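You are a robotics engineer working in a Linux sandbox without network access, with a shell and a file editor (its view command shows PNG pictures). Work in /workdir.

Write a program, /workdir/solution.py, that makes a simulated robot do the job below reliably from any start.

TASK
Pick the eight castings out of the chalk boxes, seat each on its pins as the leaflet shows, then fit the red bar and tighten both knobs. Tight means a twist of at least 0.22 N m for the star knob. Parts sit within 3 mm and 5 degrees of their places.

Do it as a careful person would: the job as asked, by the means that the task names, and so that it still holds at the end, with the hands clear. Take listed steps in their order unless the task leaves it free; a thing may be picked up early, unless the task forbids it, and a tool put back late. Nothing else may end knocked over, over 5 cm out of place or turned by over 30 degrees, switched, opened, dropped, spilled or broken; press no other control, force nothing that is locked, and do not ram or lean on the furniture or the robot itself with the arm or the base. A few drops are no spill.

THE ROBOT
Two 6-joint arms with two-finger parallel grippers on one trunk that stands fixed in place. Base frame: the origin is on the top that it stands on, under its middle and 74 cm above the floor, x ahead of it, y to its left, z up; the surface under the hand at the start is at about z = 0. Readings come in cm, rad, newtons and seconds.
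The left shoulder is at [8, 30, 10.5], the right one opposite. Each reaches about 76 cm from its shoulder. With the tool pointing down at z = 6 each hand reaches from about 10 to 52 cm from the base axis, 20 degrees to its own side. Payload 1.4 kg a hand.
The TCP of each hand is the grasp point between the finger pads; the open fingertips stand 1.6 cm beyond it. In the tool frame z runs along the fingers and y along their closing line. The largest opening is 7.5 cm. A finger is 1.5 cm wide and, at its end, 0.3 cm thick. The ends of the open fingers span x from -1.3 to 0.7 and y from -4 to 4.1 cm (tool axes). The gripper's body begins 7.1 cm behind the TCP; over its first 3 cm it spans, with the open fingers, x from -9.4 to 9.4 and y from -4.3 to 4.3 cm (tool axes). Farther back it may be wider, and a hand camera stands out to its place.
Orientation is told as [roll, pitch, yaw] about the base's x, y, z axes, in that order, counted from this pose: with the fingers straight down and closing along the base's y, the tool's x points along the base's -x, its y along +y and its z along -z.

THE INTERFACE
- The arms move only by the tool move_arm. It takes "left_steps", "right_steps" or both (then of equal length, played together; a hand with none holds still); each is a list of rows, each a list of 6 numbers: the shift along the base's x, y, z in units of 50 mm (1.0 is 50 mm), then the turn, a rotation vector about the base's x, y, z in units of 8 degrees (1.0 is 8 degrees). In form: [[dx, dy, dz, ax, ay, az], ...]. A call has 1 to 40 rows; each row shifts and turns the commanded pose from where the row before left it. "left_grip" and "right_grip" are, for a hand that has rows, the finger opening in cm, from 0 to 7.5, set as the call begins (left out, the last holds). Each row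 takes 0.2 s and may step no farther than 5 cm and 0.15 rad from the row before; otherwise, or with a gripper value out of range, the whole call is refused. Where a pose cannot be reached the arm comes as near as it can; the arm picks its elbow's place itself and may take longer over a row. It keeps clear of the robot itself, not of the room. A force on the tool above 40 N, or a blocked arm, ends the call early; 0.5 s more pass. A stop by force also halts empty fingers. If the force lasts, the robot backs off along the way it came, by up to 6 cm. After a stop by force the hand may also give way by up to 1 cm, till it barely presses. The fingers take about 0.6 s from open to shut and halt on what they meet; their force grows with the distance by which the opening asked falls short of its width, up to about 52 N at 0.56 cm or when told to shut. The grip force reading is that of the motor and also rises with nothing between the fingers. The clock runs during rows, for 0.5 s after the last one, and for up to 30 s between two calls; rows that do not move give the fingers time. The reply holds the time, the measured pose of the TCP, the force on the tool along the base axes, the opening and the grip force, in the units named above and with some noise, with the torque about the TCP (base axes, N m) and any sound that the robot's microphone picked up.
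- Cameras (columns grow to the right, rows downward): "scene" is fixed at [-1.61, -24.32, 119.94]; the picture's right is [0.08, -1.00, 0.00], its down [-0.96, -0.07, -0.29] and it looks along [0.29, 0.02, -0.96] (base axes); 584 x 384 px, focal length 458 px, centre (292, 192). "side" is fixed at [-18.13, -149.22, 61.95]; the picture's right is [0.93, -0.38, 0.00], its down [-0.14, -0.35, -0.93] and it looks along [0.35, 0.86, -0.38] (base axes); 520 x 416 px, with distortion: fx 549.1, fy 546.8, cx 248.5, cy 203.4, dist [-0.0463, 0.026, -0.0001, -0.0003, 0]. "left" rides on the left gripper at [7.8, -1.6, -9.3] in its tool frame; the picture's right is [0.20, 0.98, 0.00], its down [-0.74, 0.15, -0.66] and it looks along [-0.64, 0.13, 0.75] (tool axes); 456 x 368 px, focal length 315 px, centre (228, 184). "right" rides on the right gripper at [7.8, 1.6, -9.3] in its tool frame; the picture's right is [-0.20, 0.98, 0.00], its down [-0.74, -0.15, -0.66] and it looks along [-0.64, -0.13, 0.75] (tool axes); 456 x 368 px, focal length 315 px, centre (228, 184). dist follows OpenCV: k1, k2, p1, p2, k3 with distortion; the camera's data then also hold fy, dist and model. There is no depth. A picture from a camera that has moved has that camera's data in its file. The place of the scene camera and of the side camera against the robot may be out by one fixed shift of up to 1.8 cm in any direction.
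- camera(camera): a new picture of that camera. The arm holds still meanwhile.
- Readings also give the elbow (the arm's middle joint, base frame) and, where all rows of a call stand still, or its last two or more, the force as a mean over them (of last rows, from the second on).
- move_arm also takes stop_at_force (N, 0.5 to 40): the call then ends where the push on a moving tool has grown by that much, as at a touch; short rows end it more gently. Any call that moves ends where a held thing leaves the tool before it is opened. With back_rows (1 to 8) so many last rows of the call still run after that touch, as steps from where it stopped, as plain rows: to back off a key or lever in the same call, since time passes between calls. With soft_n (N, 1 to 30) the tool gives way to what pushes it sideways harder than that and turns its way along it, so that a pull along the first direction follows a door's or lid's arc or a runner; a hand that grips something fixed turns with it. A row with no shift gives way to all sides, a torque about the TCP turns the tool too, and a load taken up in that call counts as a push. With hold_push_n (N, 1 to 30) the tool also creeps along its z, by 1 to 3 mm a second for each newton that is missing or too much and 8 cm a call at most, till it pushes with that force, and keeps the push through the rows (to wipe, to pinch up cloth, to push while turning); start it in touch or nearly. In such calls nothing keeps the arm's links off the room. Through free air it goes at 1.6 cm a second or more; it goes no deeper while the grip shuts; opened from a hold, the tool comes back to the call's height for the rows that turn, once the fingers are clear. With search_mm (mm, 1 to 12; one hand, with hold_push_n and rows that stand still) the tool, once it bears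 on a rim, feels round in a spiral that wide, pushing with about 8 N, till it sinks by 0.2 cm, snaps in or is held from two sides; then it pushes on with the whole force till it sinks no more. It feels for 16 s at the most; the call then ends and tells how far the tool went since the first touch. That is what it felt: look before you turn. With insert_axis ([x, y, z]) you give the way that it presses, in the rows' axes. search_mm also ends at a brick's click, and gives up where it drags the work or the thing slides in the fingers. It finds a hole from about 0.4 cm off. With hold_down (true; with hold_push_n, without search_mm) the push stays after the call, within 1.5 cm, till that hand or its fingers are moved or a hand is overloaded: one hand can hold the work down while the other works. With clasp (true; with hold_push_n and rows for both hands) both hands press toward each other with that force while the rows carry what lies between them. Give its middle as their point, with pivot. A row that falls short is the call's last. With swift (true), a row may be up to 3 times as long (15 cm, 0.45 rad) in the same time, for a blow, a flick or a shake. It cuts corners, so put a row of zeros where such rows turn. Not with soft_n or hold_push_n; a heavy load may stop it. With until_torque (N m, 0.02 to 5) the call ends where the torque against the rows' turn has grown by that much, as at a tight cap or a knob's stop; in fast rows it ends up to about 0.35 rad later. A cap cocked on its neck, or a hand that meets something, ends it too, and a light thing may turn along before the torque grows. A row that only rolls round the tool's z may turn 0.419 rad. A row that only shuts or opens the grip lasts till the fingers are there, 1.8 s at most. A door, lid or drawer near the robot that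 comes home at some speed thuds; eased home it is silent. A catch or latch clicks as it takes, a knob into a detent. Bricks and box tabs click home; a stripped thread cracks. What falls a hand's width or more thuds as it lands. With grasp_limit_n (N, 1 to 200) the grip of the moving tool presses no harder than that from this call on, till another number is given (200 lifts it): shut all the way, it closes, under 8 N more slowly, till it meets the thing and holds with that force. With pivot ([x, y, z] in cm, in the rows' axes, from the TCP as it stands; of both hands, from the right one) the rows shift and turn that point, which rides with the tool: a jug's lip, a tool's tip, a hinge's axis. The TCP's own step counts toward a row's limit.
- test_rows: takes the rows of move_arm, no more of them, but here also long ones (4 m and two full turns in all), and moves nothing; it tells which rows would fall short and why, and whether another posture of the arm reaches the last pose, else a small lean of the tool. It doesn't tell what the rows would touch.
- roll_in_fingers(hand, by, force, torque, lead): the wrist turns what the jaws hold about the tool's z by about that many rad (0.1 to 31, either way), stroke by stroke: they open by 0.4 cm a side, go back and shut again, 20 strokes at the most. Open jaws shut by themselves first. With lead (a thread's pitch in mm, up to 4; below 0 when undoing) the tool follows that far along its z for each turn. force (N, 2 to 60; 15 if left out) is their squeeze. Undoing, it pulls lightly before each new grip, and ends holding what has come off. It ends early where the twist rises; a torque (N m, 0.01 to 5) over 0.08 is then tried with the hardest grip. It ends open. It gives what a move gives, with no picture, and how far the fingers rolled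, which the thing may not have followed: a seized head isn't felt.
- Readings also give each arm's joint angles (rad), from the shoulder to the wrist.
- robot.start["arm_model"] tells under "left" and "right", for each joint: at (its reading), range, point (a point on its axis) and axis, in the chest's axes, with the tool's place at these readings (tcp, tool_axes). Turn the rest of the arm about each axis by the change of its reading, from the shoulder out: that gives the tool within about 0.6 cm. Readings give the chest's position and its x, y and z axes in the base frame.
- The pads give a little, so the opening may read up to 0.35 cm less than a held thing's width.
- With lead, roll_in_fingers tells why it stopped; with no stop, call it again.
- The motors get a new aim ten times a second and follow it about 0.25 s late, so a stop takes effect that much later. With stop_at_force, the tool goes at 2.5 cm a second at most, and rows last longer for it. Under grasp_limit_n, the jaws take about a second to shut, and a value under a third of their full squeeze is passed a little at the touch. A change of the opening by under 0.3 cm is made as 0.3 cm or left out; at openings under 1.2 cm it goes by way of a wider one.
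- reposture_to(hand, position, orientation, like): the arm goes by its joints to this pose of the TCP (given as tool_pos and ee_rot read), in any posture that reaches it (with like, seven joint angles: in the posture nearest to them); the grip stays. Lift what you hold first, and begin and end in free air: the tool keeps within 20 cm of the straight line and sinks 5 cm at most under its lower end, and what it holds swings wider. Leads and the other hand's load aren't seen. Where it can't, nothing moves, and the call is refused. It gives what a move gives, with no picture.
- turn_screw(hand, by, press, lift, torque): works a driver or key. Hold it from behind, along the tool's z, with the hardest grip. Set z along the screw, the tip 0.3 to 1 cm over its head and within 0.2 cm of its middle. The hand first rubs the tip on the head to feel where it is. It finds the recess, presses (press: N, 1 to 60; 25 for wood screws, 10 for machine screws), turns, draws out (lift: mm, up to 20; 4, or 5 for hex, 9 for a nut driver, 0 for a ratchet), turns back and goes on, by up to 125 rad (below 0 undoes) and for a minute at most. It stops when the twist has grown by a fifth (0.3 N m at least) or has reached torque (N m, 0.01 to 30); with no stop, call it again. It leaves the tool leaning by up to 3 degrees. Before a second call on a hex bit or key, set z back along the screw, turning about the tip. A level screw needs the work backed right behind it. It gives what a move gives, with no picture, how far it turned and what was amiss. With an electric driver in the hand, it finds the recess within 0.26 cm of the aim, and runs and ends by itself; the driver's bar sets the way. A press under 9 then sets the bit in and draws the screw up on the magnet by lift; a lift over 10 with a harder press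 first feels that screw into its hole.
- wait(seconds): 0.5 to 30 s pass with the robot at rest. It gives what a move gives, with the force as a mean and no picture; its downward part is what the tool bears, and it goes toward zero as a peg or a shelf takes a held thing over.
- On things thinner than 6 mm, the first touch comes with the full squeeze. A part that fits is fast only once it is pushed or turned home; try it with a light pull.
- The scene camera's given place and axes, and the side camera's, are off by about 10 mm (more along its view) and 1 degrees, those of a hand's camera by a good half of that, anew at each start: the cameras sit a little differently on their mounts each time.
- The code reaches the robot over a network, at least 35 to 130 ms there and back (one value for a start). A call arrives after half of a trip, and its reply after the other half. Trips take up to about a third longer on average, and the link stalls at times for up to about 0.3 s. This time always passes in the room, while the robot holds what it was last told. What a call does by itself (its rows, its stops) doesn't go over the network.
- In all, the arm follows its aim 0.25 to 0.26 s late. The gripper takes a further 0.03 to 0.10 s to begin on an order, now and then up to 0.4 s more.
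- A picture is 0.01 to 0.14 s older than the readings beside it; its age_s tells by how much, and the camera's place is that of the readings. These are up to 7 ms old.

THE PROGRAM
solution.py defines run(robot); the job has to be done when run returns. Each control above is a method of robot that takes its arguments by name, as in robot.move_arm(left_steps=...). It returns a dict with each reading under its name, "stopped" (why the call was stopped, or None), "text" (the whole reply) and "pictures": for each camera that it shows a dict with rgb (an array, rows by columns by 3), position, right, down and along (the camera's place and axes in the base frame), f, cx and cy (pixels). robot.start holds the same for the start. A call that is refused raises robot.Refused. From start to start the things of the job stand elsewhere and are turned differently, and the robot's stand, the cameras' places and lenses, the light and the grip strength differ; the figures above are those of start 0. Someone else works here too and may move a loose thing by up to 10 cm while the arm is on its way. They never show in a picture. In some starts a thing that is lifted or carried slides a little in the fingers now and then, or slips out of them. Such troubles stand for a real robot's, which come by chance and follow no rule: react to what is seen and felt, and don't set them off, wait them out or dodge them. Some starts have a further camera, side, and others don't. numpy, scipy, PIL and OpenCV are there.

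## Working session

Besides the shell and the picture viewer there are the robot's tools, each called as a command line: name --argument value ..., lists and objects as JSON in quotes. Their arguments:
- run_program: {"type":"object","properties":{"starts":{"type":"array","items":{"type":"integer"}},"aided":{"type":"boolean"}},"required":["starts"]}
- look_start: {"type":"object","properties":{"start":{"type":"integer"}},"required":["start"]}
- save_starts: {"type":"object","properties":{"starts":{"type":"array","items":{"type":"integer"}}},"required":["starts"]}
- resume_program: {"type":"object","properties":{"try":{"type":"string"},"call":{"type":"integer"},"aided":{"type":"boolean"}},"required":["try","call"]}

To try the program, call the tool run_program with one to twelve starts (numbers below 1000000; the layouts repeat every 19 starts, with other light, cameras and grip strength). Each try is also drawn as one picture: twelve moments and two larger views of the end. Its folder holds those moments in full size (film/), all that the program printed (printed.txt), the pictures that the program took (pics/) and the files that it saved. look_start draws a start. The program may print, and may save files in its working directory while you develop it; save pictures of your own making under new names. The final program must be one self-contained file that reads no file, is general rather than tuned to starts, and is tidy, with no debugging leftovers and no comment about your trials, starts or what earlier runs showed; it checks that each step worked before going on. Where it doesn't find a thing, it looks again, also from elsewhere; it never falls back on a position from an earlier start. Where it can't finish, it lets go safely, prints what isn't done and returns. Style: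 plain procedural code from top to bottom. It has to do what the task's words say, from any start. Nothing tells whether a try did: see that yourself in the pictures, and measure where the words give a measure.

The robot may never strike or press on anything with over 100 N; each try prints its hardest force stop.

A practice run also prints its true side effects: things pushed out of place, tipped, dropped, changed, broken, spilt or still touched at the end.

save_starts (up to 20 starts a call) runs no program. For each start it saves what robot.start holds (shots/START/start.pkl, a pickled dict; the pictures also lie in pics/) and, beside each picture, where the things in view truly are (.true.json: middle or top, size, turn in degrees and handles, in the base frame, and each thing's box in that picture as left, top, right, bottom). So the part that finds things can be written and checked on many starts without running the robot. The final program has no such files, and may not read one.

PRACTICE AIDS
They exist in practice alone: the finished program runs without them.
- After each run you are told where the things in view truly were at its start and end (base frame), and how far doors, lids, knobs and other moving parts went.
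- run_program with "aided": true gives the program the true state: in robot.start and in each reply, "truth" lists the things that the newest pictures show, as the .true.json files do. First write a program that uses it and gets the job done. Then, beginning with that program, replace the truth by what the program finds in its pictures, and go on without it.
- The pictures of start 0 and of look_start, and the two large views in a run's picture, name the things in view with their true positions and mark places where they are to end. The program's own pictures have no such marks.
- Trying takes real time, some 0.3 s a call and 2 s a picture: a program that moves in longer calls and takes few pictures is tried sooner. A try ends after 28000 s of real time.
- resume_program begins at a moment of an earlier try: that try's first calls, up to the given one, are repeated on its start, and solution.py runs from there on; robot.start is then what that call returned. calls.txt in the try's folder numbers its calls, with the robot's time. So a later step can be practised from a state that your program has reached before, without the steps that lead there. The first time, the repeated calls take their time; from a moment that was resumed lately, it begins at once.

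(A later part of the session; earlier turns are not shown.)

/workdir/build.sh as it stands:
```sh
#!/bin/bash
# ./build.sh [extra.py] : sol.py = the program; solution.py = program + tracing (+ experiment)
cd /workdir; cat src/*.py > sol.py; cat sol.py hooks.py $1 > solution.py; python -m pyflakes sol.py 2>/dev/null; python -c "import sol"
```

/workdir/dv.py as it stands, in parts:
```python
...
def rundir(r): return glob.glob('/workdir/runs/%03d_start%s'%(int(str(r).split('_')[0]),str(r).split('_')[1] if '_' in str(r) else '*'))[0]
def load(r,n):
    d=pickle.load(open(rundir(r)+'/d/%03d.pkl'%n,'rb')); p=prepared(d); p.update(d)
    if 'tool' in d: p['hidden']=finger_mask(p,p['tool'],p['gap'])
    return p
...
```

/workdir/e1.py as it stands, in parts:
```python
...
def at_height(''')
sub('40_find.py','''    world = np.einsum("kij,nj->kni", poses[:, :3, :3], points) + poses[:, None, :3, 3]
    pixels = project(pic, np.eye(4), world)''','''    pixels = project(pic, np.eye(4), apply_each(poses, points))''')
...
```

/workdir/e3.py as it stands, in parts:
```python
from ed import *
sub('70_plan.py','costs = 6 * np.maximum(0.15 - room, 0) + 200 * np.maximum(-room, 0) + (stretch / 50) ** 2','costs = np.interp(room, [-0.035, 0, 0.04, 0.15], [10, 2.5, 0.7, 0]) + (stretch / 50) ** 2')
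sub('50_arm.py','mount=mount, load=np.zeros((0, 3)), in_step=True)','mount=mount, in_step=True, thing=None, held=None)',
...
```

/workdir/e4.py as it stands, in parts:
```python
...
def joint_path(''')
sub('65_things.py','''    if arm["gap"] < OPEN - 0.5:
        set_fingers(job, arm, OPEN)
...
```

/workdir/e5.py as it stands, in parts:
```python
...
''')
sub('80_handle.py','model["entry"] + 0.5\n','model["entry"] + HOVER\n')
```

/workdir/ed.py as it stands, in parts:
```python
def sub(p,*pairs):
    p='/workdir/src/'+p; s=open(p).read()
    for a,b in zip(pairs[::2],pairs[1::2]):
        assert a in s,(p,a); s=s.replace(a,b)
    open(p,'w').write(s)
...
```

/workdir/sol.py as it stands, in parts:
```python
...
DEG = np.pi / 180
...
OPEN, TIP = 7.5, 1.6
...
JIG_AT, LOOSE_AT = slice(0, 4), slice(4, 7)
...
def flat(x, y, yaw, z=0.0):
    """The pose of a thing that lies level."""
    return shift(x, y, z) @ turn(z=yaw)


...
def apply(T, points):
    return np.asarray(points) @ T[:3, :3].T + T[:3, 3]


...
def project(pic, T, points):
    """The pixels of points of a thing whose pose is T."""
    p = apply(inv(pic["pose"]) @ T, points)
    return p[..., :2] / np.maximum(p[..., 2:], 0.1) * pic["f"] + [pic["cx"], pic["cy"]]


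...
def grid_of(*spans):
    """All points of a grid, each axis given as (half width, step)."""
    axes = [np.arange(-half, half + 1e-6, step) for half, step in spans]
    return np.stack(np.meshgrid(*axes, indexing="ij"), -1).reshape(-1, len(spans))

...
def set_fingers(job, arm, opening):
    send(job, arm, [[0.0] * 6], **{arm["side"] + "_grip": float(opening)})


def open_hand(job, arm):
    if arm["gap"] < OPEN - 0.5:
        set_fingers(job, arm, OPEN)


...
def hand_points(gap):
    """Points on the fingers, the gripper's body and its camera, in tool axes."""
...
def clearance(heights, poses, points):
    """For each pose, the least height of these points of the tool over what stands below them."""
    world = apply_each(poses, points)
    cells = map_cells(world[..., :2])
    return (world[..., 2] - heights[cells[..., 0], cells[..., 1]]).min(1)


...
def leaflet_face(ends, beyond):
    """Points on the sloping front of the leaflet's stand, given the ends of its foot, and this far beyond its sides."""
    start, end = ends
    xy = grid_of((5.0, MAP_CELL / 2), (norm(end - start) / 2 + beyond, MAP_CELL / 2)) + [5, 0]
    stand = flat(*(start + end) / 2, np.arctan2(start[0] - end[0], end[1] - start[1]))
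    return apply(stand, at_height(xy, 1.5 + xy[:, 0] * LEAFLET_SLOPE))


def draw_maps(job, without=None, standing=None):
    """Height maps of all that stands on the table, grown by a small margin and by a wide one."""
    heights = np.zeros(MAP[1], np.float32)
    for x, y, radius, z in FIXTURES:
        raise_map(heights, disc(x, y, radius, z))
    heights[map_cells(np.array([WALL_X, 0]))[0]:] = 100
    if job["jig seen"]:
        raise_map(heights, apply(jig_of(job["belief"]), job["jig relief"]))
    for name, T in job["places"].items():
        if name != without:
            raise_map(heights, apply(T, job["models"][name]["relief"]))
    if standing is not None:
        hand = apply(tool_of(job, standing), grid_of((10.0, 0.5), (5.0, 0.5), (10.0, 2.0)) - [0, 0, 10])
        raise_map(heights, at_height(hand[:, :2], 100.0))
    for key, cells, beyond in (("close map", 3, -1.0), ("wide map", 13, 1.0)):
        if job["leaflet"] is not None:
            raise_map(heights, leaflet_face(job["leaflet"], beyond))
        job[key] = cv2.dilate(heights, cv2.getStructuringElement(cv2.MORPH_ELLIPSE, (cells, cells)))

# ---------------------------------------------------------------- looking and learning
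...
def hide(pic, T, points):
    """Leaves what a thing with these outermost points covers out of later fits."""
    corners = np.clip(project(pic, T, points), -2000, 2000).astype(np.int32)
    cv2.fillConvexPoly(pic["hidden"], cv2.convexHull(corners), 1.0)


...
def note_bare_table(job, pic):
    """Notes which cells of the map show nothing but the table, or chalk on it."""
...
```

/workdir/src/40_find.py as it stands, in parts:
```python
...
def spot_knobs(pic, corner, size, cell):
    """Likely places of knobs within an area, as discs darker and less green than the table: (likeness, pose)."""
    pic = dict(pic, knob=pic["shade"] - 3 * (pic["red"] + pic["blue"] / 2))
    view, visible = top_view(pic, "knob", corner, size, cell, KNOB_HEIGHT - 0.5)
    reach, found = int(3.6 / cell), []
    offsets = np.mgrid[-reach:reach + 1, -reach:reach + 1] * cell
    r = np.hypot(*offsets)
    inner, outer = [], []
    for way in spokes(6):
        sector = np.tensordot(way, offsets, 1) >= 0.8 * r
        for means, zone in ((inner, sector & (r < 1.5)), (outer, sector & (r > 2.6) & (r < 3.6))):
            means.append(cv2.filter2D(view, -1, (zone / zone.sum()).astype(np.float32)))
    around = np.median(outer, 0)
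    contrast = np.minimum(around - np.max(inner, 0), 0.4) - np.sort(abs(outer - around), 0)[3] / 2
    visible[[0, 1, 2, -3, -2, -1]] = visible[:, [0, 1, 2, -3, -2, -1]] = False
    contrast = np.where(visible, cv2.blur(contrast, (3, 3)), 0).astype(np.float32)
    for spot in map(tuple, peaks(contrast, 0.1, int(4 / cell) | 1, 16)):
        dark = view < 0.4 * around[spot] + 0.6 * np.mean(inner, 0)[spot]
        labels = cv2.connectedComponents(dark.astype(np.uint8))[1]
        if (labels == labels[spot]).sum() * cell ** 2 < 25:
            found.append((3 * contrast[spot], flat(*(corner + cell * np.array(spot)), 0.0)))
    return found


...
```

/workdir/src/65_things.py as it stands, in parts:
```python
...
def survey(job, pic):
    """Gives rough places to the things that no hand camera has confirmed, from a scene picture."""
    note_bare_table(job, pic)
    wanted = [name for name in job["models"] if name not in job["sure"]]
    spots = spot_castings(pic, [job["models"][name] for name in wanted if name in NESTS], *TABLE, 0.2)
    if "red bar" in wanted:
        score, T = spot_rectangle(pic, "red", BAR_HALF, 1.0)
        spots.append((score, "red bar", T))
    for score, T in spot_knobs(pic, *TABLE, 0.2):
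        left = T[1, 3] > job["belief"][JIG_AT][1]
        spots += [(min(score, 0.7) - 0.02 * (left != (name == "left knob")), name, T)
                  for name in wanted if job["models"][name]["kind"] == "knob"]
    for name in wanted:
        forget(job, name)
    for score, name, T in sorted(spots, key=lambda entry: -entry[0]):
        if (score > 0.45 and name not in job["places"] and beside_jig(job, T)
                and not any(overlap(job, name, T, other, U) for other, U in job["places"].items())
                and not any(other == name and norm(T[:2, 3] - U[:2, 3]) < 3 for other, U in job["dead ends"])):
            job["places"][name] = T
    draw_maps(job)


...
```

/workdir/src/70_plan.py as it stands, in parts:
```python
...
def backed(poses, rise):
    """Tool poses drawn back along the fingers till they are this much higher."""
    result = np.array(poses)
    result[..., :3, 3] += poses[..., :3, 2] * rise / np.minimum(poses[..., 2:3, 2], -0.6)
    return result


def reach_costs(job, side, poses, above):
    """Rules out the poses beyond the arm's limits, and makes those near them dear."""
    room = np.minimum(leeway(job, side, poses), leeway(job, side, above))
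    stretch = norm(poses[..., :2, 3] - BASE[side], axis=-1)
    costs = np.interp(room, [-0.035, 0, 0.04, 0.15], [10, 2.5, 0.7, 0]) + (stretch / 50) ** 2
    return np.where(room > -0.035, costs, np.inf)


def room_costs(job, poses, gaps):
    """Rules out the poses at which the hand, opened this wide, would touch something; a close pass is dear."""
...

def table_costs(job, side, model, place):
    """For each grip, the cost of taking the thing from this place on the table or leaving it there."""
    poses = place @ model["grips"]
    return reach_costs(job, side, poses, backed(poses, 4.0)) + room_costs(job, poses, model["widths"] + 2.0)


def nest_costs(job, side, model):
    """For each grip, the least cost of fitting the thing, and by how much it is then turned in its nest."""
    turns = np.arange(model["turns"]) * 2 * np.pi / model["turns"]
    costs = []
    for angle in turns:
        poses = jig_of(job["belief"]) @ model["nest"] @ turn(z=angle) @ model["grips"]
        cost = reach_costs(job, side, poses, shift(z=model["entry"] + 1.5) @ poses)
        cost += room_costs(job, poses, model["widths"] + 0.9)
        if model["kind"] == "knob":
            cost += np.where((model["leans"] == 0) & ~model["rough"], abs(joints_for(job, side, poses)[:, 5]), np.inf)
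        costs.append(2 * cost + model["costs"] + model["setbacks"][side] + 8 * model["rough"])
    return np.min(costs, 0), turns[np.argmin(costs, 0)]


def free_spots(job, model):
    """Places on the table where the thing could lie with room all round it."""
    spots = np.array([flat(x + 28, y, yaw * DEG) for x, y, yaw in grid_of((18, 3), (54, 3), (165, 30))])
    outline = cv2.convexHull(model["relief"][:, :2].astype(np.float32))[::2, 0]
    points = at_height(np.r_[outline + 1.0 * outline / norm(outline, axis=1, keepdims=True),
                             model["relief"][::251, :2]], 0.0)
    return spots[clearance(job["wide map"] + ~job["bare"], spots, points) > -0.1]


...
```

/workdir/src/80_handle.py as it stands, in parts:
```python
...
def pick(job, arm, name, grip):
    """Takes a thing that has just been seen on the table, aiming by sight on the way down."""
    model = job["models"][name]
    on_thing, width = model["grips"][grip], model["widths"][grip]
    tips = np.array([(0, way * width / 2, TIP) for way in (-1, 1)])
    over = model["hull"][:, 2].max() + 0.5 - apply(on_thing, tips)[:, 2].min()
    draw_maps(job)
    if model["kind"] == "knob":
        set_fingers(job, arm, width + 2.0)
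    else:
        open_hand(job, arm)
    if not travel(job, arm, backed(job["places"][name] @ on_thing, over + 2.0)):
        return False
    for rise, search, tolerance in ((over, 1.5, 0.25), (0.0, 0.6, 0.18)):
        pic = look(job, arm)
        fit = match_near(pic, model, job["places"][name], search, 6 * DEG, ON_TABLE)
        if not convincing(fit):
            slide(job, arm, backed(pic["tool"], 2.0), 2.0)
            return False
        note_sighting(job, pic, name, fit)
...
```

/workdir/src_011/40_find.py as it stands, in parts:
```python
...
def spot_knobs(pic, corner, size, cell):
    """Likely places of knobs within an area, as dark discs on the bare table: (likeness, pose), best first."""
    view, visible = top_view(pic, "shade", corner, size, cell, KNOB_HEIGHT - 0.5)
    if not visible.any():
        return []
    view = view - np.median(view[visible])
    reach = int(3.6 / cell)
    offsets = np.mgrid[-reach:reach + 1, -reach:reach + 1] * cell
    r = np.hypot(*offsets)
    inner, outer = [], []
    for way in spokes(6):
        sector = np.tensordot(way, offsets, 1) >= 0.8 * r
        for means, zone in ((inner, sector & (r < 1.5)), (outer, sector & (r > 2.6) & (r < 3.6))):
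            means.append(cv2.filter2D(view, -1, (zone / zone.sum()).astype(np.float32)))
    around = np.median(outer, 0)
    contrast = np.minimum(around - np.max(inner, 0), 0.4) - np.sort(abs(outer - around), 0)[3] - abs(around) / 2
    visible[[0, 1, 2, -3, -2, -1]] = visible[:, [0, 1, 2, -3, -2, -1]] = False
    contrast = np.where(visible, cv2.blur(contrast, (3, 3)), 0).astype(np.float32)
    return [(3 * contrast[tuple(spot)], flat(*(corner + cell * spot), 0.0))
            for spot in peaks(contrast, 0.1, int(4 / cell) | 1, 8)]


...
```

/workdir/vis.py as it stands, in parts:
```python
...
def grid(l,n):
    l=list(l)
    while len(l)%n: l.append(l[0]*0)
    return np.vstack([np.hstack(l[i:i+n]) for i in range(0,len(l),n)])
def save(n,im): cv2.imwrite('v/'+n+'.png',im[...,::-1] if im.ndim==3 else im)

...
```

```bash
cd /workdir && cat hooks.py x3.py dv.py t_ks.py ed.py; cat vis.py
```

```text
# development only: wraps the functions of sol.py with tracing
import pickle as _pk, time as _tm, os as _os, traceback as _tb
np.set_printoptions(precision=2,suppress=True,linewidth=200)
_S=dict(n=0,t=0.,pic=0,depth=0,calls=0,job=None)
_os.makedirs('d',exist_ok=True)
_out=open('log.txt','w')
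def _p(*a): print('%4d %6.1f'%(_S['calls'],_S['t']),'  '*_S['depth']+' '.join(str(x) for x in a),flush=True,file=_out)
def _fmt(x):
    if isinstance(x,np.ndarray) and x.shape==(4,4): return '<%.2f %.2f %.2f yaw %.1f tilt %.1f>'%(*x[:3,3],yaw_of(x if x[2,2]>0 else x@DOWN)/DEG,tilt_of(x if x[2,2]>0 else x@DOWN)/DEG)
    if isinstance(x,dict):
        if 'robot' in x or 'shade' in x: return ''
        if 'command' in x: return x['side']
        if 'relief' in x: return x['name']
        return '{'+' '.join('%s=%s'%(k,_fmt(v)) for k,v in x.items() if k not in('covariance','good'))+'}'
    if isinstance(x,(float,np.floating)): return '%.2f'%x
    if isinstance(x,tuple): return '('+' '.join(_fmt(v) for v in x)+')'
    if isinstance(x,np.ndarray): return str(x).replace('\n','') if x.size<12 else ''
    return str(x)
def _trace(name,enter=True):
    f=globals().get(name)
    if f is None: return
    def g(*a,**k):
        if enter: _p(name,*[_fmt(x) for x in a]); _S['depth']+=1
        try: r=f(*a,**k)
        finally:
            if enter: _S['depth']-=1
        if r is not None or not enter: _p('=>' if enter else name,_fmt(r))
        return r
    globals()[name]=g
class _Robot:
    def __init__(s,r): s.r=r; s.start=r.start; s.Refused=r.Refused
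    def __getattr__(s,n):
        f=getattr(s.r,n)
        def g(**k):
            r=f(**k); _S['calls']+=1
            if 'time_s' in r: _S['t']=r['time_s']
            if r.get('stopped'): _p('STOPPED',r['stopped'])
            if n not in('move_arm','camera'): _p(n)
            elif n=='move_arm':
                ex=[l for l in r['text'].split('\n') if l and not l.startswith(('left_','right_','time_s','chest','left joints','right joints','stops so far'))]
                if ex: _p('TEXT',' | '.join(ex)[:400])
            _S['last']=r
            if 'truth' in r and n=='camera': _S['truth']=r['truth']
            return r
        return g
_drive=drive
def drive(job,arm,path,rest=2,touching=False,**k):
    q0=arm['q'].copy(); r=_drive(job,arm,path,rest,touching,**k); s=arm['side']
    e=tool_of(job,arm)[:3,3]-pose_at(job['belief'],s,path[-1])[:3,3]
    _p('drive',s[0],len(path),'err',e,'dq',np.degrees(arm['q']-path[-1]),'F',_S['last'][s+'_wrist_force'],'Mz',_S['last'][s+'_torque'][2],'gap',arm['gap'])
    _S.setdefault('moves',[]).append((s,q0,np.array(path),arm['q'].copy(),arm['command'].copy(),touching))
    return r
_look=look
def look(job,arm):
    p=_look(job,arm); _S['pic']+=1; p['n']=_S['pic']; _p('look #%d'%p['n'],_fmt(p['tool']))
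    _pk.dump({k:v for k,v in p.items() if k not in('colour','shade','red','blue','hidden')}|dict(belief=job['belief'].copy(),mount=arm['mount'],places=dict(job['places']),call=_S['calls']),open('d/%03d.pkl'%p['n'],'wb'))
    return p
_scene=scene_picture
def scene_picture(job):
    p=_scene(job); _S['pic']+=1; p['n']=_S['pic']; _p('scene #%d'%p['n'])
    _pk.dump({k:v for k,v in p.items() if k not in('colour','shade','red','blue')}|dict(belief=job['belief'].copy()),open('d/%03d.pkl'%p['n'],'wb'))
    return p
_mn=match_near
def match_near(pic,model,T,*a,**k):
    f=_mn(pic,model,T,*a,**k); d=untwist(inv(T)@f['pose'])
    if f['match']>.5 or a[0]!=.25:
        _p('match',_fmt(model),'%.2f seen %.2f'%(f['match'],f['seen']),'d',np.degrees(d[:3]),d[3:])
    with open('d/fits.pkl','ab') as o: _pk.dump((pic.get('n'),model['name'],inv(pic['pose'])@T,inv(pic['pose'])@f['pose'],f['match']),o)
    return f
_learn=learn
def learn(job,pic,place,fit):
    d=untwist(inv(place(job['belief']))@fit['pose']); r=_learn(job,pic,place,fit)
    if place is jig_of: _p('jig n',fit['count'],'%.2f'%fit['match'],np.degrees(d[:3]),d[3:])
    return r
_sv=survey
def survey(job,pic):
    _sv(job,pic); _p('survey',{n:_fmt(T) for n,T in job['places'].items() if n not in job['sure']},'leaflet',_fmt(job['leaflet']))
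_cal=calibrate
def calibrate(job,arm,n):
    r=_cal(job,arm,n); _p('calibrated',r,job['belief'][:4],np.degrees(job['belief'][ARM_AT[arm['side']]]),untwist(inv(arm['given_mount'])@arm['mount'])); return r
_pm=plan_move
def plan_move(job,name,*a,**k):
    r=_pm(job,name,*a,**k); m=job['models'][name]
    _p('plan',name,_fmt(job['places'][name]),_fmt(r),'' if r is None else 'lean %d cost %.1f'%(m['leans'][r['grip']]/DEG,m['costs'][r['grip']])); return r
_sf=set_fingers
def set_fingers(job,arm,opening,**k):
    _sf(job,arm,opening,**k); _p('fingers %.1f'%opening,'gap',arm['gap'],'force',_S['last'][arm['side']+'_grasp_force'])
_TN={'far steering arm':'left-hand steering arm','far hub carrier':'right-hand hub carrier','drop link':'drop link','far caliper bracket':'right-hand caliper bracket','near caliper bracket':'left-hand caliper bracket','wishbone':'wishbone','near steering arm':'right-hand steering arm','near hub carrier':'left-hand hub carrier','bar':'keeper bar','red bar':'keeper bar','knob':'star knob','left knob':'star knob','right knob':'star knob'}
def _true(m): return ' '.join('%s y%d t%d'%(t['centre'],t['yaw'],t['tilt']) for t in _S.get('truth',[]) if t['name']==_TN[m['name']])
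_ch=check_hold
def check_hold(job,arm,pic):
    h=arm['held']; r=_ch(job,arm,pic); d=untwist(arm['held']@inv(h)); _p('hold',r,np.degrees(d[:3]),d[3:],'TRUE',_true(arm['thing'])); return r
_ip=in_place
def in_place(job,arm,name):
    r=_ip(job,arm,name); _p('TRUE',_true(job['models'][name])); return r
def _checkpoint(name):
    f=globals().get(name)
    if f is None: return
    def g(job,*a,**k):
        _pk.dump({x:v for x,v in job.items() if x not in('robot','models','outlines','jig relief','close map','wide map')},open('d/job_%d.pkl'%_S['calls'],'wb'))
        _p('CHECKPOINT',name,*[_fmt(x) for x in a]); return f(job,*a,**k)
    globals()[name]=g
for _n in ('find','pick','seat','set_down','line_up','recognise','lower','start_thread','draw_tight','check_bar_end','view_bar_end','in_place','tighten','note_setback','take','let_go','look_round','set_upright','locate'): _trace(_n)
for _n in ('load_casting','install'): _checkpoint(_n)
def resumed(robot,path):
    job=new_job.__wrapped__(robot,path) if hasattr(new_job,'__wrapped__') else None
    return job
def load_job(robot,path):
    saved=_pk.load(open(path,'rb')); global new_arm
    keep=new_arm; new_arm=lambda start,side: saved['arms'][side]
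    job=new_job(robot); new_arm=keep; job.update(saved); [a.setdefault('in_step',True) for a in job['arms'].values()]; draw_maps(job); _S['calls']=int(path.split('_')[-1][:-4]); return job
_run=run
def run(robot):
    t=_tm.time()
    try: (globals().get('experiment') or _run)(_Robot(robot))
    except Exception: print(_tb.format_exc()[-700:]); _p(_tb.format_exc())
    _pk.dump(_S.get('moves'),open('d/moves.pkl','wb')); _p('END real',round(_tm.time()-t),'cpu',round(_tm.process_time()))
    _out.close()
def experiment(robot):
    start=int(_os.getcwd().split('start')[-1])
    if start<31: return _run(robot)
    rng=np.random.default_rng(start); job=new_job(robot); get_bearings(job); cases=[]
    names=list(NESTS); rng.shuffle(names)
    for name in names[:2]: install(job,name)
    order=names[2:]+['left knob','right knob','red bar']; on_jig={order[1]:-10,order[3]:10,order[6+start%2]:0}
    if start%2: on_jig['red bar']=0
    for name in order:
        m=job['models'][name]
        if not find(job,name): continue
        draw_maps(job,name); place=levelled(job['places'][name],0.)
        c=np.array([table_costs(job,s,m,place)+m['costs'] for s in SIDES]); i,g=np.unravel_index(c.argmin(),c.shape)
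        arm=job['arms'][SIDES[i]]
        if not np.isfinite(c.min()) or not pick(job,arm,name,g): continue
        note_bare_table(job,scene_picture(job)); spots=free_spots(job,m); goal=None
        for k in range(3000):
            if name in on_jig: T=jig_of(job['belief'])@flat(rng.uniform(-9,9),on_jig[name]+rng.uniform(-4,4),rng.uniform(-3.2,3.2)); tilt=rng.uniform(0,30)*(name!='red bar'); h=rng.uniform(5.5,7)
            elif len(spots): T=spots[rng.integers(len(spots))]; tilt=rng.uniform(65,110 if k<1500 else 90)*(name!='red bar') if k<2500 else 0; h=rng.uniform(2,4)
            else: break
            a=np.pi/2*(rng.random()<.3)+np.pi*rng.integers(2)+rng.normal()*.2
            T=T@turn(np.cos(a)*tilt*DEG,np.sin(a)*tilt*DEG); T=shift(z=h-apply(T,m['hull'])[:,2].min())@T
            G=(T@inv(arm['held']))[None]
            if leeway(job,arm['side'],G)[0]>.03 and clearance(job['wide map'],G,hand_points(OPEN))[0]>1.5 and G[0,2,2]<-.05: goal=G[0]; break
        if goal is None: set_down(job,arm,place); continue
        travel(job,arm,shift(z=2)@goal); slide(job,arm,goal)
        at=thing_of(job,arm); arm['thing']=None; set_fingers(job,arm,OPEN); slide(job,arm,shift(z=1)@backed(goal,4.2),.8)
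        job['places'][name]=levelled(at,0.); job['sure'].add(name)
        pics=look_round(job,np.r_[at[:2,3],2.5]); tr=[]
        _p('CASE',name,_fmt(at),[p['n'] for p in pics],_true(m))
        cases.append(dict(name=name,at=at,pics=[p['n'] for p in pics],truth=_S.get('truth'),places=dict(job['places']),done=set(job['done']),belief=job['belief'].copy(),leaflet=job['leaflet'],bare=job['bare'].copy()))
        _pk.dump(cases,open('d/cases.pkl','wb'))
        job['places'][name]=levelled(at,3.5 if name in on_jig else 2.); job['done'].add(name)
from sol import *
import pickle,glob,sys,os
from vis import save,grid
np.set_printoptions(precision=2,suppress=True,linewidth=200)
M={n:casting_model(n) for n in NESTS}; M['bar']=M['red bar']=bar_model(); M['knob']=M['left knob']=knob_model('left knob',1); M['right knob']=knob_model('right knob',-1)
def rundir(r): return glob.glob('/workdir/runs/%03d_start%s'%(int(str(r).split('_')[0]),str(r).split('_')[1] if '_' in str(r) else '*'))[0]
def load(r,n):
    d=pickle.load(open(rundir(r)+'/d/%03d.pkl'%n,'rb')); p=prepared(d); p.update(d)
    if 'tool' in d: p['hidden']=finger_mask(p,p['tool'],p['gap'])
    return p
def fits(r):
    out=[]
    try:
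        with open(rundir(r)+'/d/fits.pkl','rb') as f:
            while True: out.append(pickle.load(f))
    except (EOFError,FileNotFoundError): return out
def draw(p,z=2,fl=()):
    im=cv2.resize(p['rgb'],None,fx=z,fy=z,interpolation=cv2.INTER_CUBIC)
    cv2.drawContours(im,cv2.findContours((cv2.resize(p['hidden'],None,fx=z,fy=z)>.5).astype(np.uint8),cv2.RETR_LIST,cv2.CHAIN_APPROX_NONE)[0],-1,(80,80,255),1)
    for m,T,c in fl:
        for u in project(p,T,edges_of(m,p,T)[:,0]): cv2.circle(im,(int(u[0]*z*4),int(u[1]*z*4)),3,c,-1,cv2.LINE_AA,2)
    cv2.putText(im,str(p.get('n','')),(5,20),0,.7,(255,255,0),2); return im
if __name__=='__main__':
    r=sys.argv[1]; F=fits(r); ims=[]; ns=[int(a) for a in sys.argv[2:]]; z=float(os.environ.get('Z',1.5 if len(ns)<=4 else 1.1))
    for n in ns:
        p=load(r,n); f=[x for x in F if x[0]==n]; f=sorted(f,key=lambda x:-x[4])[:1] if len(f)>3 else f[-1:]
        ims.append(draw(p,z,[(M[x[1]],p['pose']@x[3],(0,255,0)) for x in f]))
    H=max(i.shape[0] for i in ims);W=max(i.shape[1] for i in ims)
    save('a',grid([np.pad(i,((0,H-i.shape[0]),(0,W-i.shape[1]),(0,0))) for i in ims],min(len(ims),2 if len(ns)<=4 else 3)))
from dv import *
import truth,re
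ims=[]
for d in sorted(glob.glob('runs/01[12]_start*')):
    s=int(d.split('start')[1]); r='%s_%d'%(d[6:8],s)
    pass
    n=int(re.search(r'scene #(\d+)',open(d+'/log.txt').read())[1]); p=load(r,n)
    K=np.array([t['centre'][:2] for t in truth.things(s%19) if 'knob' in t['name']])
    out=[]
    for sc,T in spot_knobs(p,*TABLE,.2):
        ok=norm(K-T[:2,3],axis=1).min()<4; out.append('%s%.2f(%d,%d)'%('*' if ok else '',sc,*T[:2,3]))
        if sc>.3 and not ok:
            v=top_view(p,'colour',T[:2,3]-5,(10,10),.125,2.2)[0].astype(np.uint8); cv2.putText(v,'%.2f'%sc,(2,12),0,.4,(0,255,0) if ok else (255,0,0)); ims.append(v)
    print(r,' '.join(out))
save('a',grid(ims,14))
def sub(p,*pairs):
    p='/workdir/src/'+p; s=open(p).read()
    for a,b in zip(pairs[::2],pairs[1::2]):
        assert a in s,(p,a); s=s.replace(a,b)
    open(p,'w').write(s)
def func(p,name,new):
    import re
    p='/workdir/src/'+p; s=open(p).read()
    m=re.search(r'^def %s\(.*?(?=^def |^# -----|\Z)'%name,s,re.S|re.M); assert m,(p,name)
    tail=s[m.end():]
    s=s[:m.start()]+(new.strip('\n')+('\n\n\n' if tail else '\n') if new else '')+tail
    open(p,'w').write(s)
import numpy as np,cv2,pickle
from kin import *
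np.set_printoptions(precision=3,suppress=True,linewidth=170)
def proj(T,p,P):
    c=(P-T[:3,3])@T[:3,:3]
    return np.stack([p['cx']+p['f']*c[...,0]/c[...,2],p['cy']+p['f']*c[...,1]/c[...,2]],-1)
def topview(p,T,x0,x1,y0,y1,z,res,img=None):
    xs=np.arange(x1,x0,-res); ys=np.arange(y1,y0,-res)
    X,Y=np.meshgrid(xs,ys,indexing='ij')
    uv=proj(T,p,np.stack([X,Y,0*X+z],-1)).astype(np.float32)-0.5
    return cv2.remap(p['rgb'] if img is None else img,uv[...,0],uv[...,1],cv2.INTER_CUBIC)
def grid(l,n):
    l=list(l)
    while len(l)%n: l.append(l[0]*0)
    return np.vstack([np.hstack(l[i:i+n]) for i in range(0,len(l),n)])
def save(n,im): cv2.imwrite('v/'+n+'.png',im[...,::-1] if im.ndim==3 else im)

def scatter(x,y,c=None,title='',W=330,H=330,lim=None,s=None):
    import numpy as np,cv2
    im=np.full((H,W,3),255,np.uint8); x=np.asarray(x,float);y=np.asarray(y,float)
    x0,x1,y0,y1=lim or (x.min(),x.max()+1e-6,y.min(),y.max()+1e-6)
    P=lambda a,b:(int(35+(a-x0)/(x1-x0)*(W-45)),int(H-20-(b-y0)/(y1-y0)*(H-40)))
    for lo,hi,ax in((x0,x1,0),(y0,y1,1)):
        st=min([m*10.**e for e in range(-4,4) for m in(1,2,5) if m*10.**e>(hi-lo)/8])
        for t in np.arange(np.ceil(lo/st)*st,hi,st):
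            a,b=(P(t,y0),P(t,y1)) if ax==0 else (P(x0,t),P(x1,t))
            cv2.line(im,a,b,(215,215,215) if abs(t)>1e-9 else (120,120,120)); cv2.putText(im,'%g'%round(t,4),(a[0]-10,H-5) if ax==0 else (0,a[1]+4),0,.33,(0,0,0))
    col=[(220,0,0),(0,150,0),(0,0,230),(220,140,0),(160,0,160),(0,170,170),(90,90,90),(255,100,180)]
    for i in range(len(x)): cv2.circle(im,P(x[i],y[i]),2 if s is None else int(s[i]),col[0 if c is None else int(c[i])%8],-1,cv2.LINE_AA)
    cv2.putText(im,title,(40,14),0,.45,(0,0,0)); return im
```

```bash
cd /workdir && python - <<'E'
from ed import *
sub('40_find.py',"""    reach, found = int(3.6 / cell), []
    offsets = np.mgrid[-reach:reach + 1, -reach:reach + 1] * cell
    r = np.hypot(*offsets)
    inner, outer""","""    if not visible.any():
        return []
    view -= np.median(view[visible])
    reach, found = int(3.6 / cell), []
    offsets = np.mgrid[-reach:reach + 1, -reach:reach + 1] * cell
    r = np.hypot(*offsets)
    inner, outer""",
"- np.sort(abs(outer - around), 0)[3] / 2\n","- (np.sort(abs(outer - around), 0)[3] + abs(around)) / 2\n")
E
./build.sh && python t_ks.py; cat truth.py; cat t7.py
```

```text
11_19 *0.99(47,13) 0.97(60,-56) 0.78(64,-75) 0.68(58,-22) 0.67(59,-15) 0.59(36,-18) 0.39(57,-30) 0.39(57,-38)
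11_20 *1.04(39,6) *1.00(47,-70) 0.78(67,-80) 0.77(64,-13) 0.70(63,-21) 0.59(40,-21) 0.47(27,-36)
11_21 *0.96(51,-55) *0.89(60,3) 0.78(25,-35) 0.78(64,-77) 0.74(61,-20) 0.69(60,-27) 0.65(37,-20) 0.41(65,-15)
11_22 *0.93(36,54) 0.69(65,-41) 0.63(58,19) 0.63(57,12) *0.51(45,-5) 0.39(15,-9)
11_23 *1.10(39,41) *0.97(52,-28) 0.78(62,7) 0.69(60,0) 0.56(26,-13) 0.48(38,1) 0.40(66,12) 0.38(74,12)
11_24 *0.97(34,-20) 0.79(53,33) 0.74(52,26) 0.70(58,-34) 0.68(7,89) *0.43(10,39) 0.38(58,39)
11_25 *1.05(43,-46) 0.84(60,-64) 0.83(57,-11) 0.73(58,-4) 0.68(33,-6) 0.43(21,-21) 0.32(63,2)
11_26 *1.09(42,-21) *0.98(50,39) 0.87(15,76) 0.78(65,18) 0.77(67,-49) 0.77(64,10) 0.77(39,9) 0.51(27,-5) 0.48(17,-34)
11_27 *0.92(41,-35) 0.65(66,-67) *0.63(23,11) 0.52(60,-19) 0.51(31,-48) 0.30(19,-41)
11_28 *0.87(60,51) *0.82(29,-8) 0.66(59,31) 0.36(68,24) 0.34(35,-19)
11_29 *1.00(51,-4) *0.99(26,-47) 0.85(68,-80) 0.74(40,-22) 0.73(64,-21) 0.73(62,-28) 0.58(27,-36) 0.45(68,-15)
11_30 *1.06(34,51) *1.02(53,-17) 1.00(-9,-34) 0.85(5,86) 0.85(59,22) 0.84(60,-39) 0.78(57,15) 0.75(33,19) 0.49(20,4) 0.38(63,29)
12_19 *0.98(47,13) 0.96(60,-56) 0.78(64,-75) 0.68(58,-22) 0.68(59,-15) 0.59(36,-18) 0.38(57,-30)
12_21 *0.96(51,-55) *0.89(60,3) 0.79(25,-35) 0.78(64,-77) 0.74(61,-20) 0.69(60,-27) 0.65(37,-20)
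12_23 *1.10(39,41) *0.97(52,-28) 0.78(62,7) 0.69(60,0) 0.56(26,-13) 0.48(38,1) 0.40(66,12)
12_25 *1.13(21,11) *1.05(43,-46) 0.84(60,-64) 0.82(57,-11) 0.73(58,-4) 0.68(33,-6) 0.44(21,-21)
12_26 *1.09(42,-21) *0.97(50,39) 0.87(15,76) 0.79(65,18) 0.77(67,-49) 0.77(39,9) 0.77(64,10) 0.51(27,-5) 0.47(17,-34)
12_27 *0.92(41,-35) 0.65(66,-67) *0.63(23,11) 0.52(60,-19) 0.51(31,-48) 0.30(19,-41)
12_28 *0.87(60,51) *0.81(29,-8) 0.66(59,31) 0.36(68,24)
12_29 *0.99(51,-4) *0.97(26,-47) 0.84(68,-80) 0.75(40,-22) 0.72(64,-21) 0.72(62,-28) 0.59(27,-36) 0.46(68,-15)
12_31 *1.11(21,-2) *0.91(52,56) 0.79(63,-26) 0.72(58,23) 0.71(60,31) 0.62(35,29) 0.54(23,15) 0.48(64,35)
12_32 *0.80(30,-22) 0.65(69,-38) 0.61(60,9) *0.56(30,39) 0.54(15,-12) 0.44(18,-19)
12_33 *1.02(44,0) *0.98(28,-47) 0.83(40,-21) 0.66(68,-79) 0.61(28,-35) 0.61(72,-15)
12_34 *1.02(41,12) *0.91(62,-35) 0.76(67,-59) 0.60(62,-3) 0.57(61,-11) 0.53(38,-2)
import json,glob
def things(s):
    out=[]
    for c in ['scene','side','left','right']:
        try: t=json.load(open(f'shots/{s}/pics/000_{c}.true.json'))['things']
        except FileNotFoundError: continue
        for x in t:
            if not any(o['name']==x['name'] and o['centre']==x['centre'] for o in out): out.append(x)
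    return out
from sol import *
import pickle,glob
np.set_printoptions(precision=2,suppress=True,linewidth=200)
def getjob(path):
    import sol
    saved=pickle.load(open(path,'rb')); sol.new_arm=lambda start,side: saved['arms'][side]
    class R: start=None
    job=new_job(R); job.update(saved); draw_maps(job); return job
if __name__=='__main__':
    job=getjob('runs/007_start7/d/job_28.pkl'); name='far steering arm'; m=job['models'][name]
    draw_maps(job,name); print(job['places'][name])
    for s in SIDES:
        t=table_costs(job,s,m,job['places'][name]); f=nest_costs(job,s,m)[0]
        print(s,np.isfinite(t).sum(),np.isfinite(f).sum(),np.flatnonzero(np.isfinite(f)),np.flatnonzero(np.isfinite(t)))
    print(len(free_spots(job,m)))
    from vis import save
    save('a',(np.dstack([job['bare']*200,job['wide map'].clip(0,5)*50,job['bare']*200]))[::-1,::-1].astype(np.uint8))
```

```bash
cd /workdir && python - <<'E'
from ed import *
sub('65_things.py',"""    note_bare_table(job, pic)
    wanted""","""    if job["leaflet"] is not None:
        hide(pic, np.eye(4), leaflet_face(job["leaflet"], 0.0))
    note_bare_table(job, pic)
    wanted""",
"(min(score, 0.7) - 0.02 * (left","(0.4 + 0.3 * score - 0.02 * (left")
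sub('80_handle.py',"""    over = model["hull"][:, 2].max() + 0.5 - apply(on_thing, tips)[:, 2].min()
    draw_maps(job)
    if model["kind"] == "knob":
        set_fingers(job, arm, width + 2.0)
    else:
        open_hand(job, arm)
""","""    if model["kind"] == "knob":
        set_fingers(job, arm, width + 2.0)
    else:
        open_hand(job, arm)
    draw_maps(job)
    over = room_above(job, job["places"][name] @ on_thing, arm["gap"], model["hull"][:, 2].max() + 0.5)
""")
sub('70_plan.py',"def table_costs(","""def room_above(job, pose, gap, top):
    \"\"\"How far the hand has to draw back from this pose for its fingertips to be over top and clear of all else.\"\"\"
    rises = top - apply(pose, (0, 0, TIP))[2] + np.arange(0, 3.0, 0.25)
    clear = clearance(job["wide map"], np.array([backed(pose, rise) for rise in rises]), hand_points(gap)) > 0.3
    return rises[np.r_[clear[:-1], True].argmax()]


def table_costs(""",
"""    poses = place @ model["grips"]
    return reach_costs(job, side, poses, backed(poses, 4.0)) + room_costs(job, poses, model["widths"] + 2.0)
""","""    poses = place @ model["grips"]
    crowded = clearance(job["wide map"], poses, grid_of((0.5, 1), (3.0, 1), (0, 1)) + [0, 0, TIP]) < 0
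    return reach_costs(job, side, poses, backed(poses, 4.0)) + room_costs(job, poses, model["widths"] + 2.0) + crowded
""",
"""    spots = np.array([flat(x + 28, y, yaw * DEG) for x, y, yaw in grid_of((18, 3), (54, 3), (165, 30))])
""","""    spots = np.array([flat(x + 28, y, yaw * DEG) for x, y, yaw in grid_of((18, 3), (54, 3), (165, 30))])
    spots = spots[abs(spots[:, 1, 3] - job["belief"][JIG_AT][1]) < 60]
""")
E
./build.sh; grep -h CASE runs/012_start3[1-4]/log.txt | cut -c1-200
```

```text
 470 1107.8 CASE far hub carrier <37.30 -9.01 7.41 yaw -105.3 tilt 65.1> [153, 154, 155, 156] [35.4, -13.8, 1.0] y-170 t0
 503 1200.6 CASE far caliper bracket <31.04 -24.05 6.92 yaw 45.1 tilt 73.9> [163, 164, 165, 166] [30.5, -24.5, 2.5] y-68 t90
 548 1280.1 CASE near steering arm <25.08 51.04 8.14 yaw 135.1 tilt 65.0> [176, 177, 178, 179] [19.6, 58.6, 1.0] y95 t0
 577 1338.0 CASE near hub carrier <25.10 -47.92 4.98 yaw 15.2 tilt 67.9> [184, 185, 186, 187] [33.2, -57.1, -73.0] y21 t180
 618 1413.2 CASE right knob <20.48 25.32 5.12 yaw -5.2 tilt 25.1> [196, 197, 198, 199] [64.9, 53.9, 1.4] y-34 t0 [14.1, 27.2, 1.4] y8 t180
 643 1462.4 CASE red bar <33.50 26.73 5.81 yaw 58.0 tilt 0.2> [204, 205, 206, 207] [33.6, 26.8, 4.7] y-113 t25
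 110  247.6 CASE near steering arm <28.09 47.90 7.78 yaw 165.1 tilt 65.8> [33, 34, 35, 36] [29.8, 49.3, 1.0] y86 t0
 136  301.9 CASE drop link <32.18 -0.11 6.62 yaw 95.9 tilt 14.7> [42, 43, 44, 45] [29.1, 1.5, 2.5] y31 t90
 161  348.6 CASE far steering arm <45.92 -38.97 8.61 yaw 44.9 tilt 70.6> [50, 51, 52, 53] [57.2, -31.9, 2.0] y-127 t90
 203  442.0 CASE far caliper bracket <19.00 -41.93 8.80 yaw -135.3 tilt 67.4> [62, 63, 64, 65] [22.6, -37.0, 1.0] y166 t0
 229  493.4 CASE near caliper bracket <13.04 48.14 8.07 yaw 164.8 tilt 65.9> [70, 71, 72, 73] [-0.7, 48.8, 1.0] y154 t0
 255  550.0 CASE left knob <30.24 15.72 5.65 yaw 65.0 tilt 23.9> [78, 79, 80, 81] [29.1, 39.9, 1.4] y-80 t0 [28.2, 17.8, 2.7] y123 t56
 361  827.2 CASE right knob <18.79 39.08 2.70 yaw -74.7 tilt 0.4> [116, 117, 118, 119] [17.0, 39.9, 1.4] y-133 t0 [28.2, 17.8, 2.7] y123 t56
 391  883.9 CASE red bar <39.87 53.87 3.73 yaw 105.3 tilt 0.4> [124, 125, 126, 127] [37.2, 55.6, 1.2] y-73 t0
 164  384.2 CASE far caliper bracket <45.58 12.20 8.89 yaw -135.0 tilt 74.2> [44, 45, 46, 47] [48.8, 18.8, 1.0] y173 t0
 190  438.4 CASE wishbone <35.35 -17.00 8.31 yaw -13.2 tilt 24.6> [52, 53, 54, 55] [33.7, -17.5, 3.1] y2 t90
 214  493.6 CASE drop link <42.84 32.84 6.07 yaw -15.3 tilt 66.6> [60, 61, 62, 63] [43.8, 34.2, 1.0] y-87 t0
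 245  560.7 CASE near hub carrier <27.94 39.18 6.00 yaw 134.8 tilt 72.5> [68, 69, 70, 71] [26.9, 40.2, 1.0] y36 t0
 274  628.6 CASE left knob <21.89 -0.03 3.50 yaw -75.1 tilt 0.3> [76, 77, 78, 79] [21.8, -0.2, 1.4] y-70 t0 [27.5, -47.8, 1.4] y127 t0
 298  679.4 CASE right knob <35.80 -23.13 6.81 yaw 161.4 tilt 20.3> [84, 85, 86, 87] [21.8, -0.2, 1.4] y-70 t0 [33.9, -24.6, 2.6] y73 t180
 321  727.6 CASE red bar <35.60 -23.20 6.73 yaw 56.6 tilt 0.3> [92, 93, 94, 95] [38.4, -23.8, 5.6] y-130 t28
 120  253.8 CASE far steering arm <18.93 -41.80 7.09 yaw -134.9 tilt 65.3> [35, 36, 37, 38] [22.4, -41.8, 1.0] y111 t0
 149  320.6 CASE far hub carrier <27.72 -12.16 5.76 yaw -91.0 tilt 16.0> [43, 44, 45, 46] [28.2, -11.8, 3.7] y-165 t31
 172  368.6 CASE wishbone <39.95 -33.08 7.02 yaw 105.0 tilt 66.4> [51, 52, 53, 54] [40.0, -35.1, 1.0] y16 t0
 196  423.9 CASE far caliper bracket <26.28 2.06 7.96 yaw 120.5 tilt 28.3> [59, 60, 61, 62] [26.9, 0.7, 2.2] y16 t0
 223  473.4 CASE near steering arm <33.62 45.04 6.62 yaw -15.6 tilt 64.7> [67, 68, 69, 70] [36.6, 38.3, 1.1] y-46 t90
 251  531.3 CASE near caliper bracket <21.52 38.96 6.96 yaw -46.0 tilt 69.2> [75, 76, 77, 78] [32.1, 38.1, 1.0] y42 t180
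 281  590.4 CASE left knob <34.98 -0.73 6.43 yaw -27.3 tilt 20.5> [86, 87, 88, 89] [34.7, -5.8, 2.6] y-70 t180 [62.5, -33.8, 1.4] y11 t0
 319  700.8 CASE red bar <25.06 -51.24 2.71 yaw -164.7 tilt 0.3> [98, 99, 100, 101] [23.1, -51.5, 1.2] y14 t0
```

```bash
cd /workdir && cat > t_cases.py <<'E'
from dv import *
def cases():
    out=[]
    for s in (31,32,33,34):
        for c in pickle.load(open(rundir('12_%d'%s)+'/d/cases.pkl','rb')): out.append(dict(c,run='12_%d'%s))
    return out
if __name__=='__main__':
    C=cases(); ims=[]
    a,b=int(sys.argv[1]),int(sys.argv[2])
    for i,c in list(enumerate(C))[a:b]:
        row=[]
        for n in c['pics'][:4]:
            p=load(c['run'],n); u=project(p,np.eye(4),np.r_[c['at'][:2,3],2.])
            im=cv2.getRectSubPix(p['rgb'],(200,170),tuple(map(float,u))); cv2.putText(im,'%d %s'%(i,c['name'][:14]),(2,12),0,.4,(255,255,0)); row.append(im)
        ims+=row+[row[0]*0]*(4-len(row))
    save('a',grid(ims,8)); print(len(C))
E
python t_cases.py 0 16
```

```text
29
```

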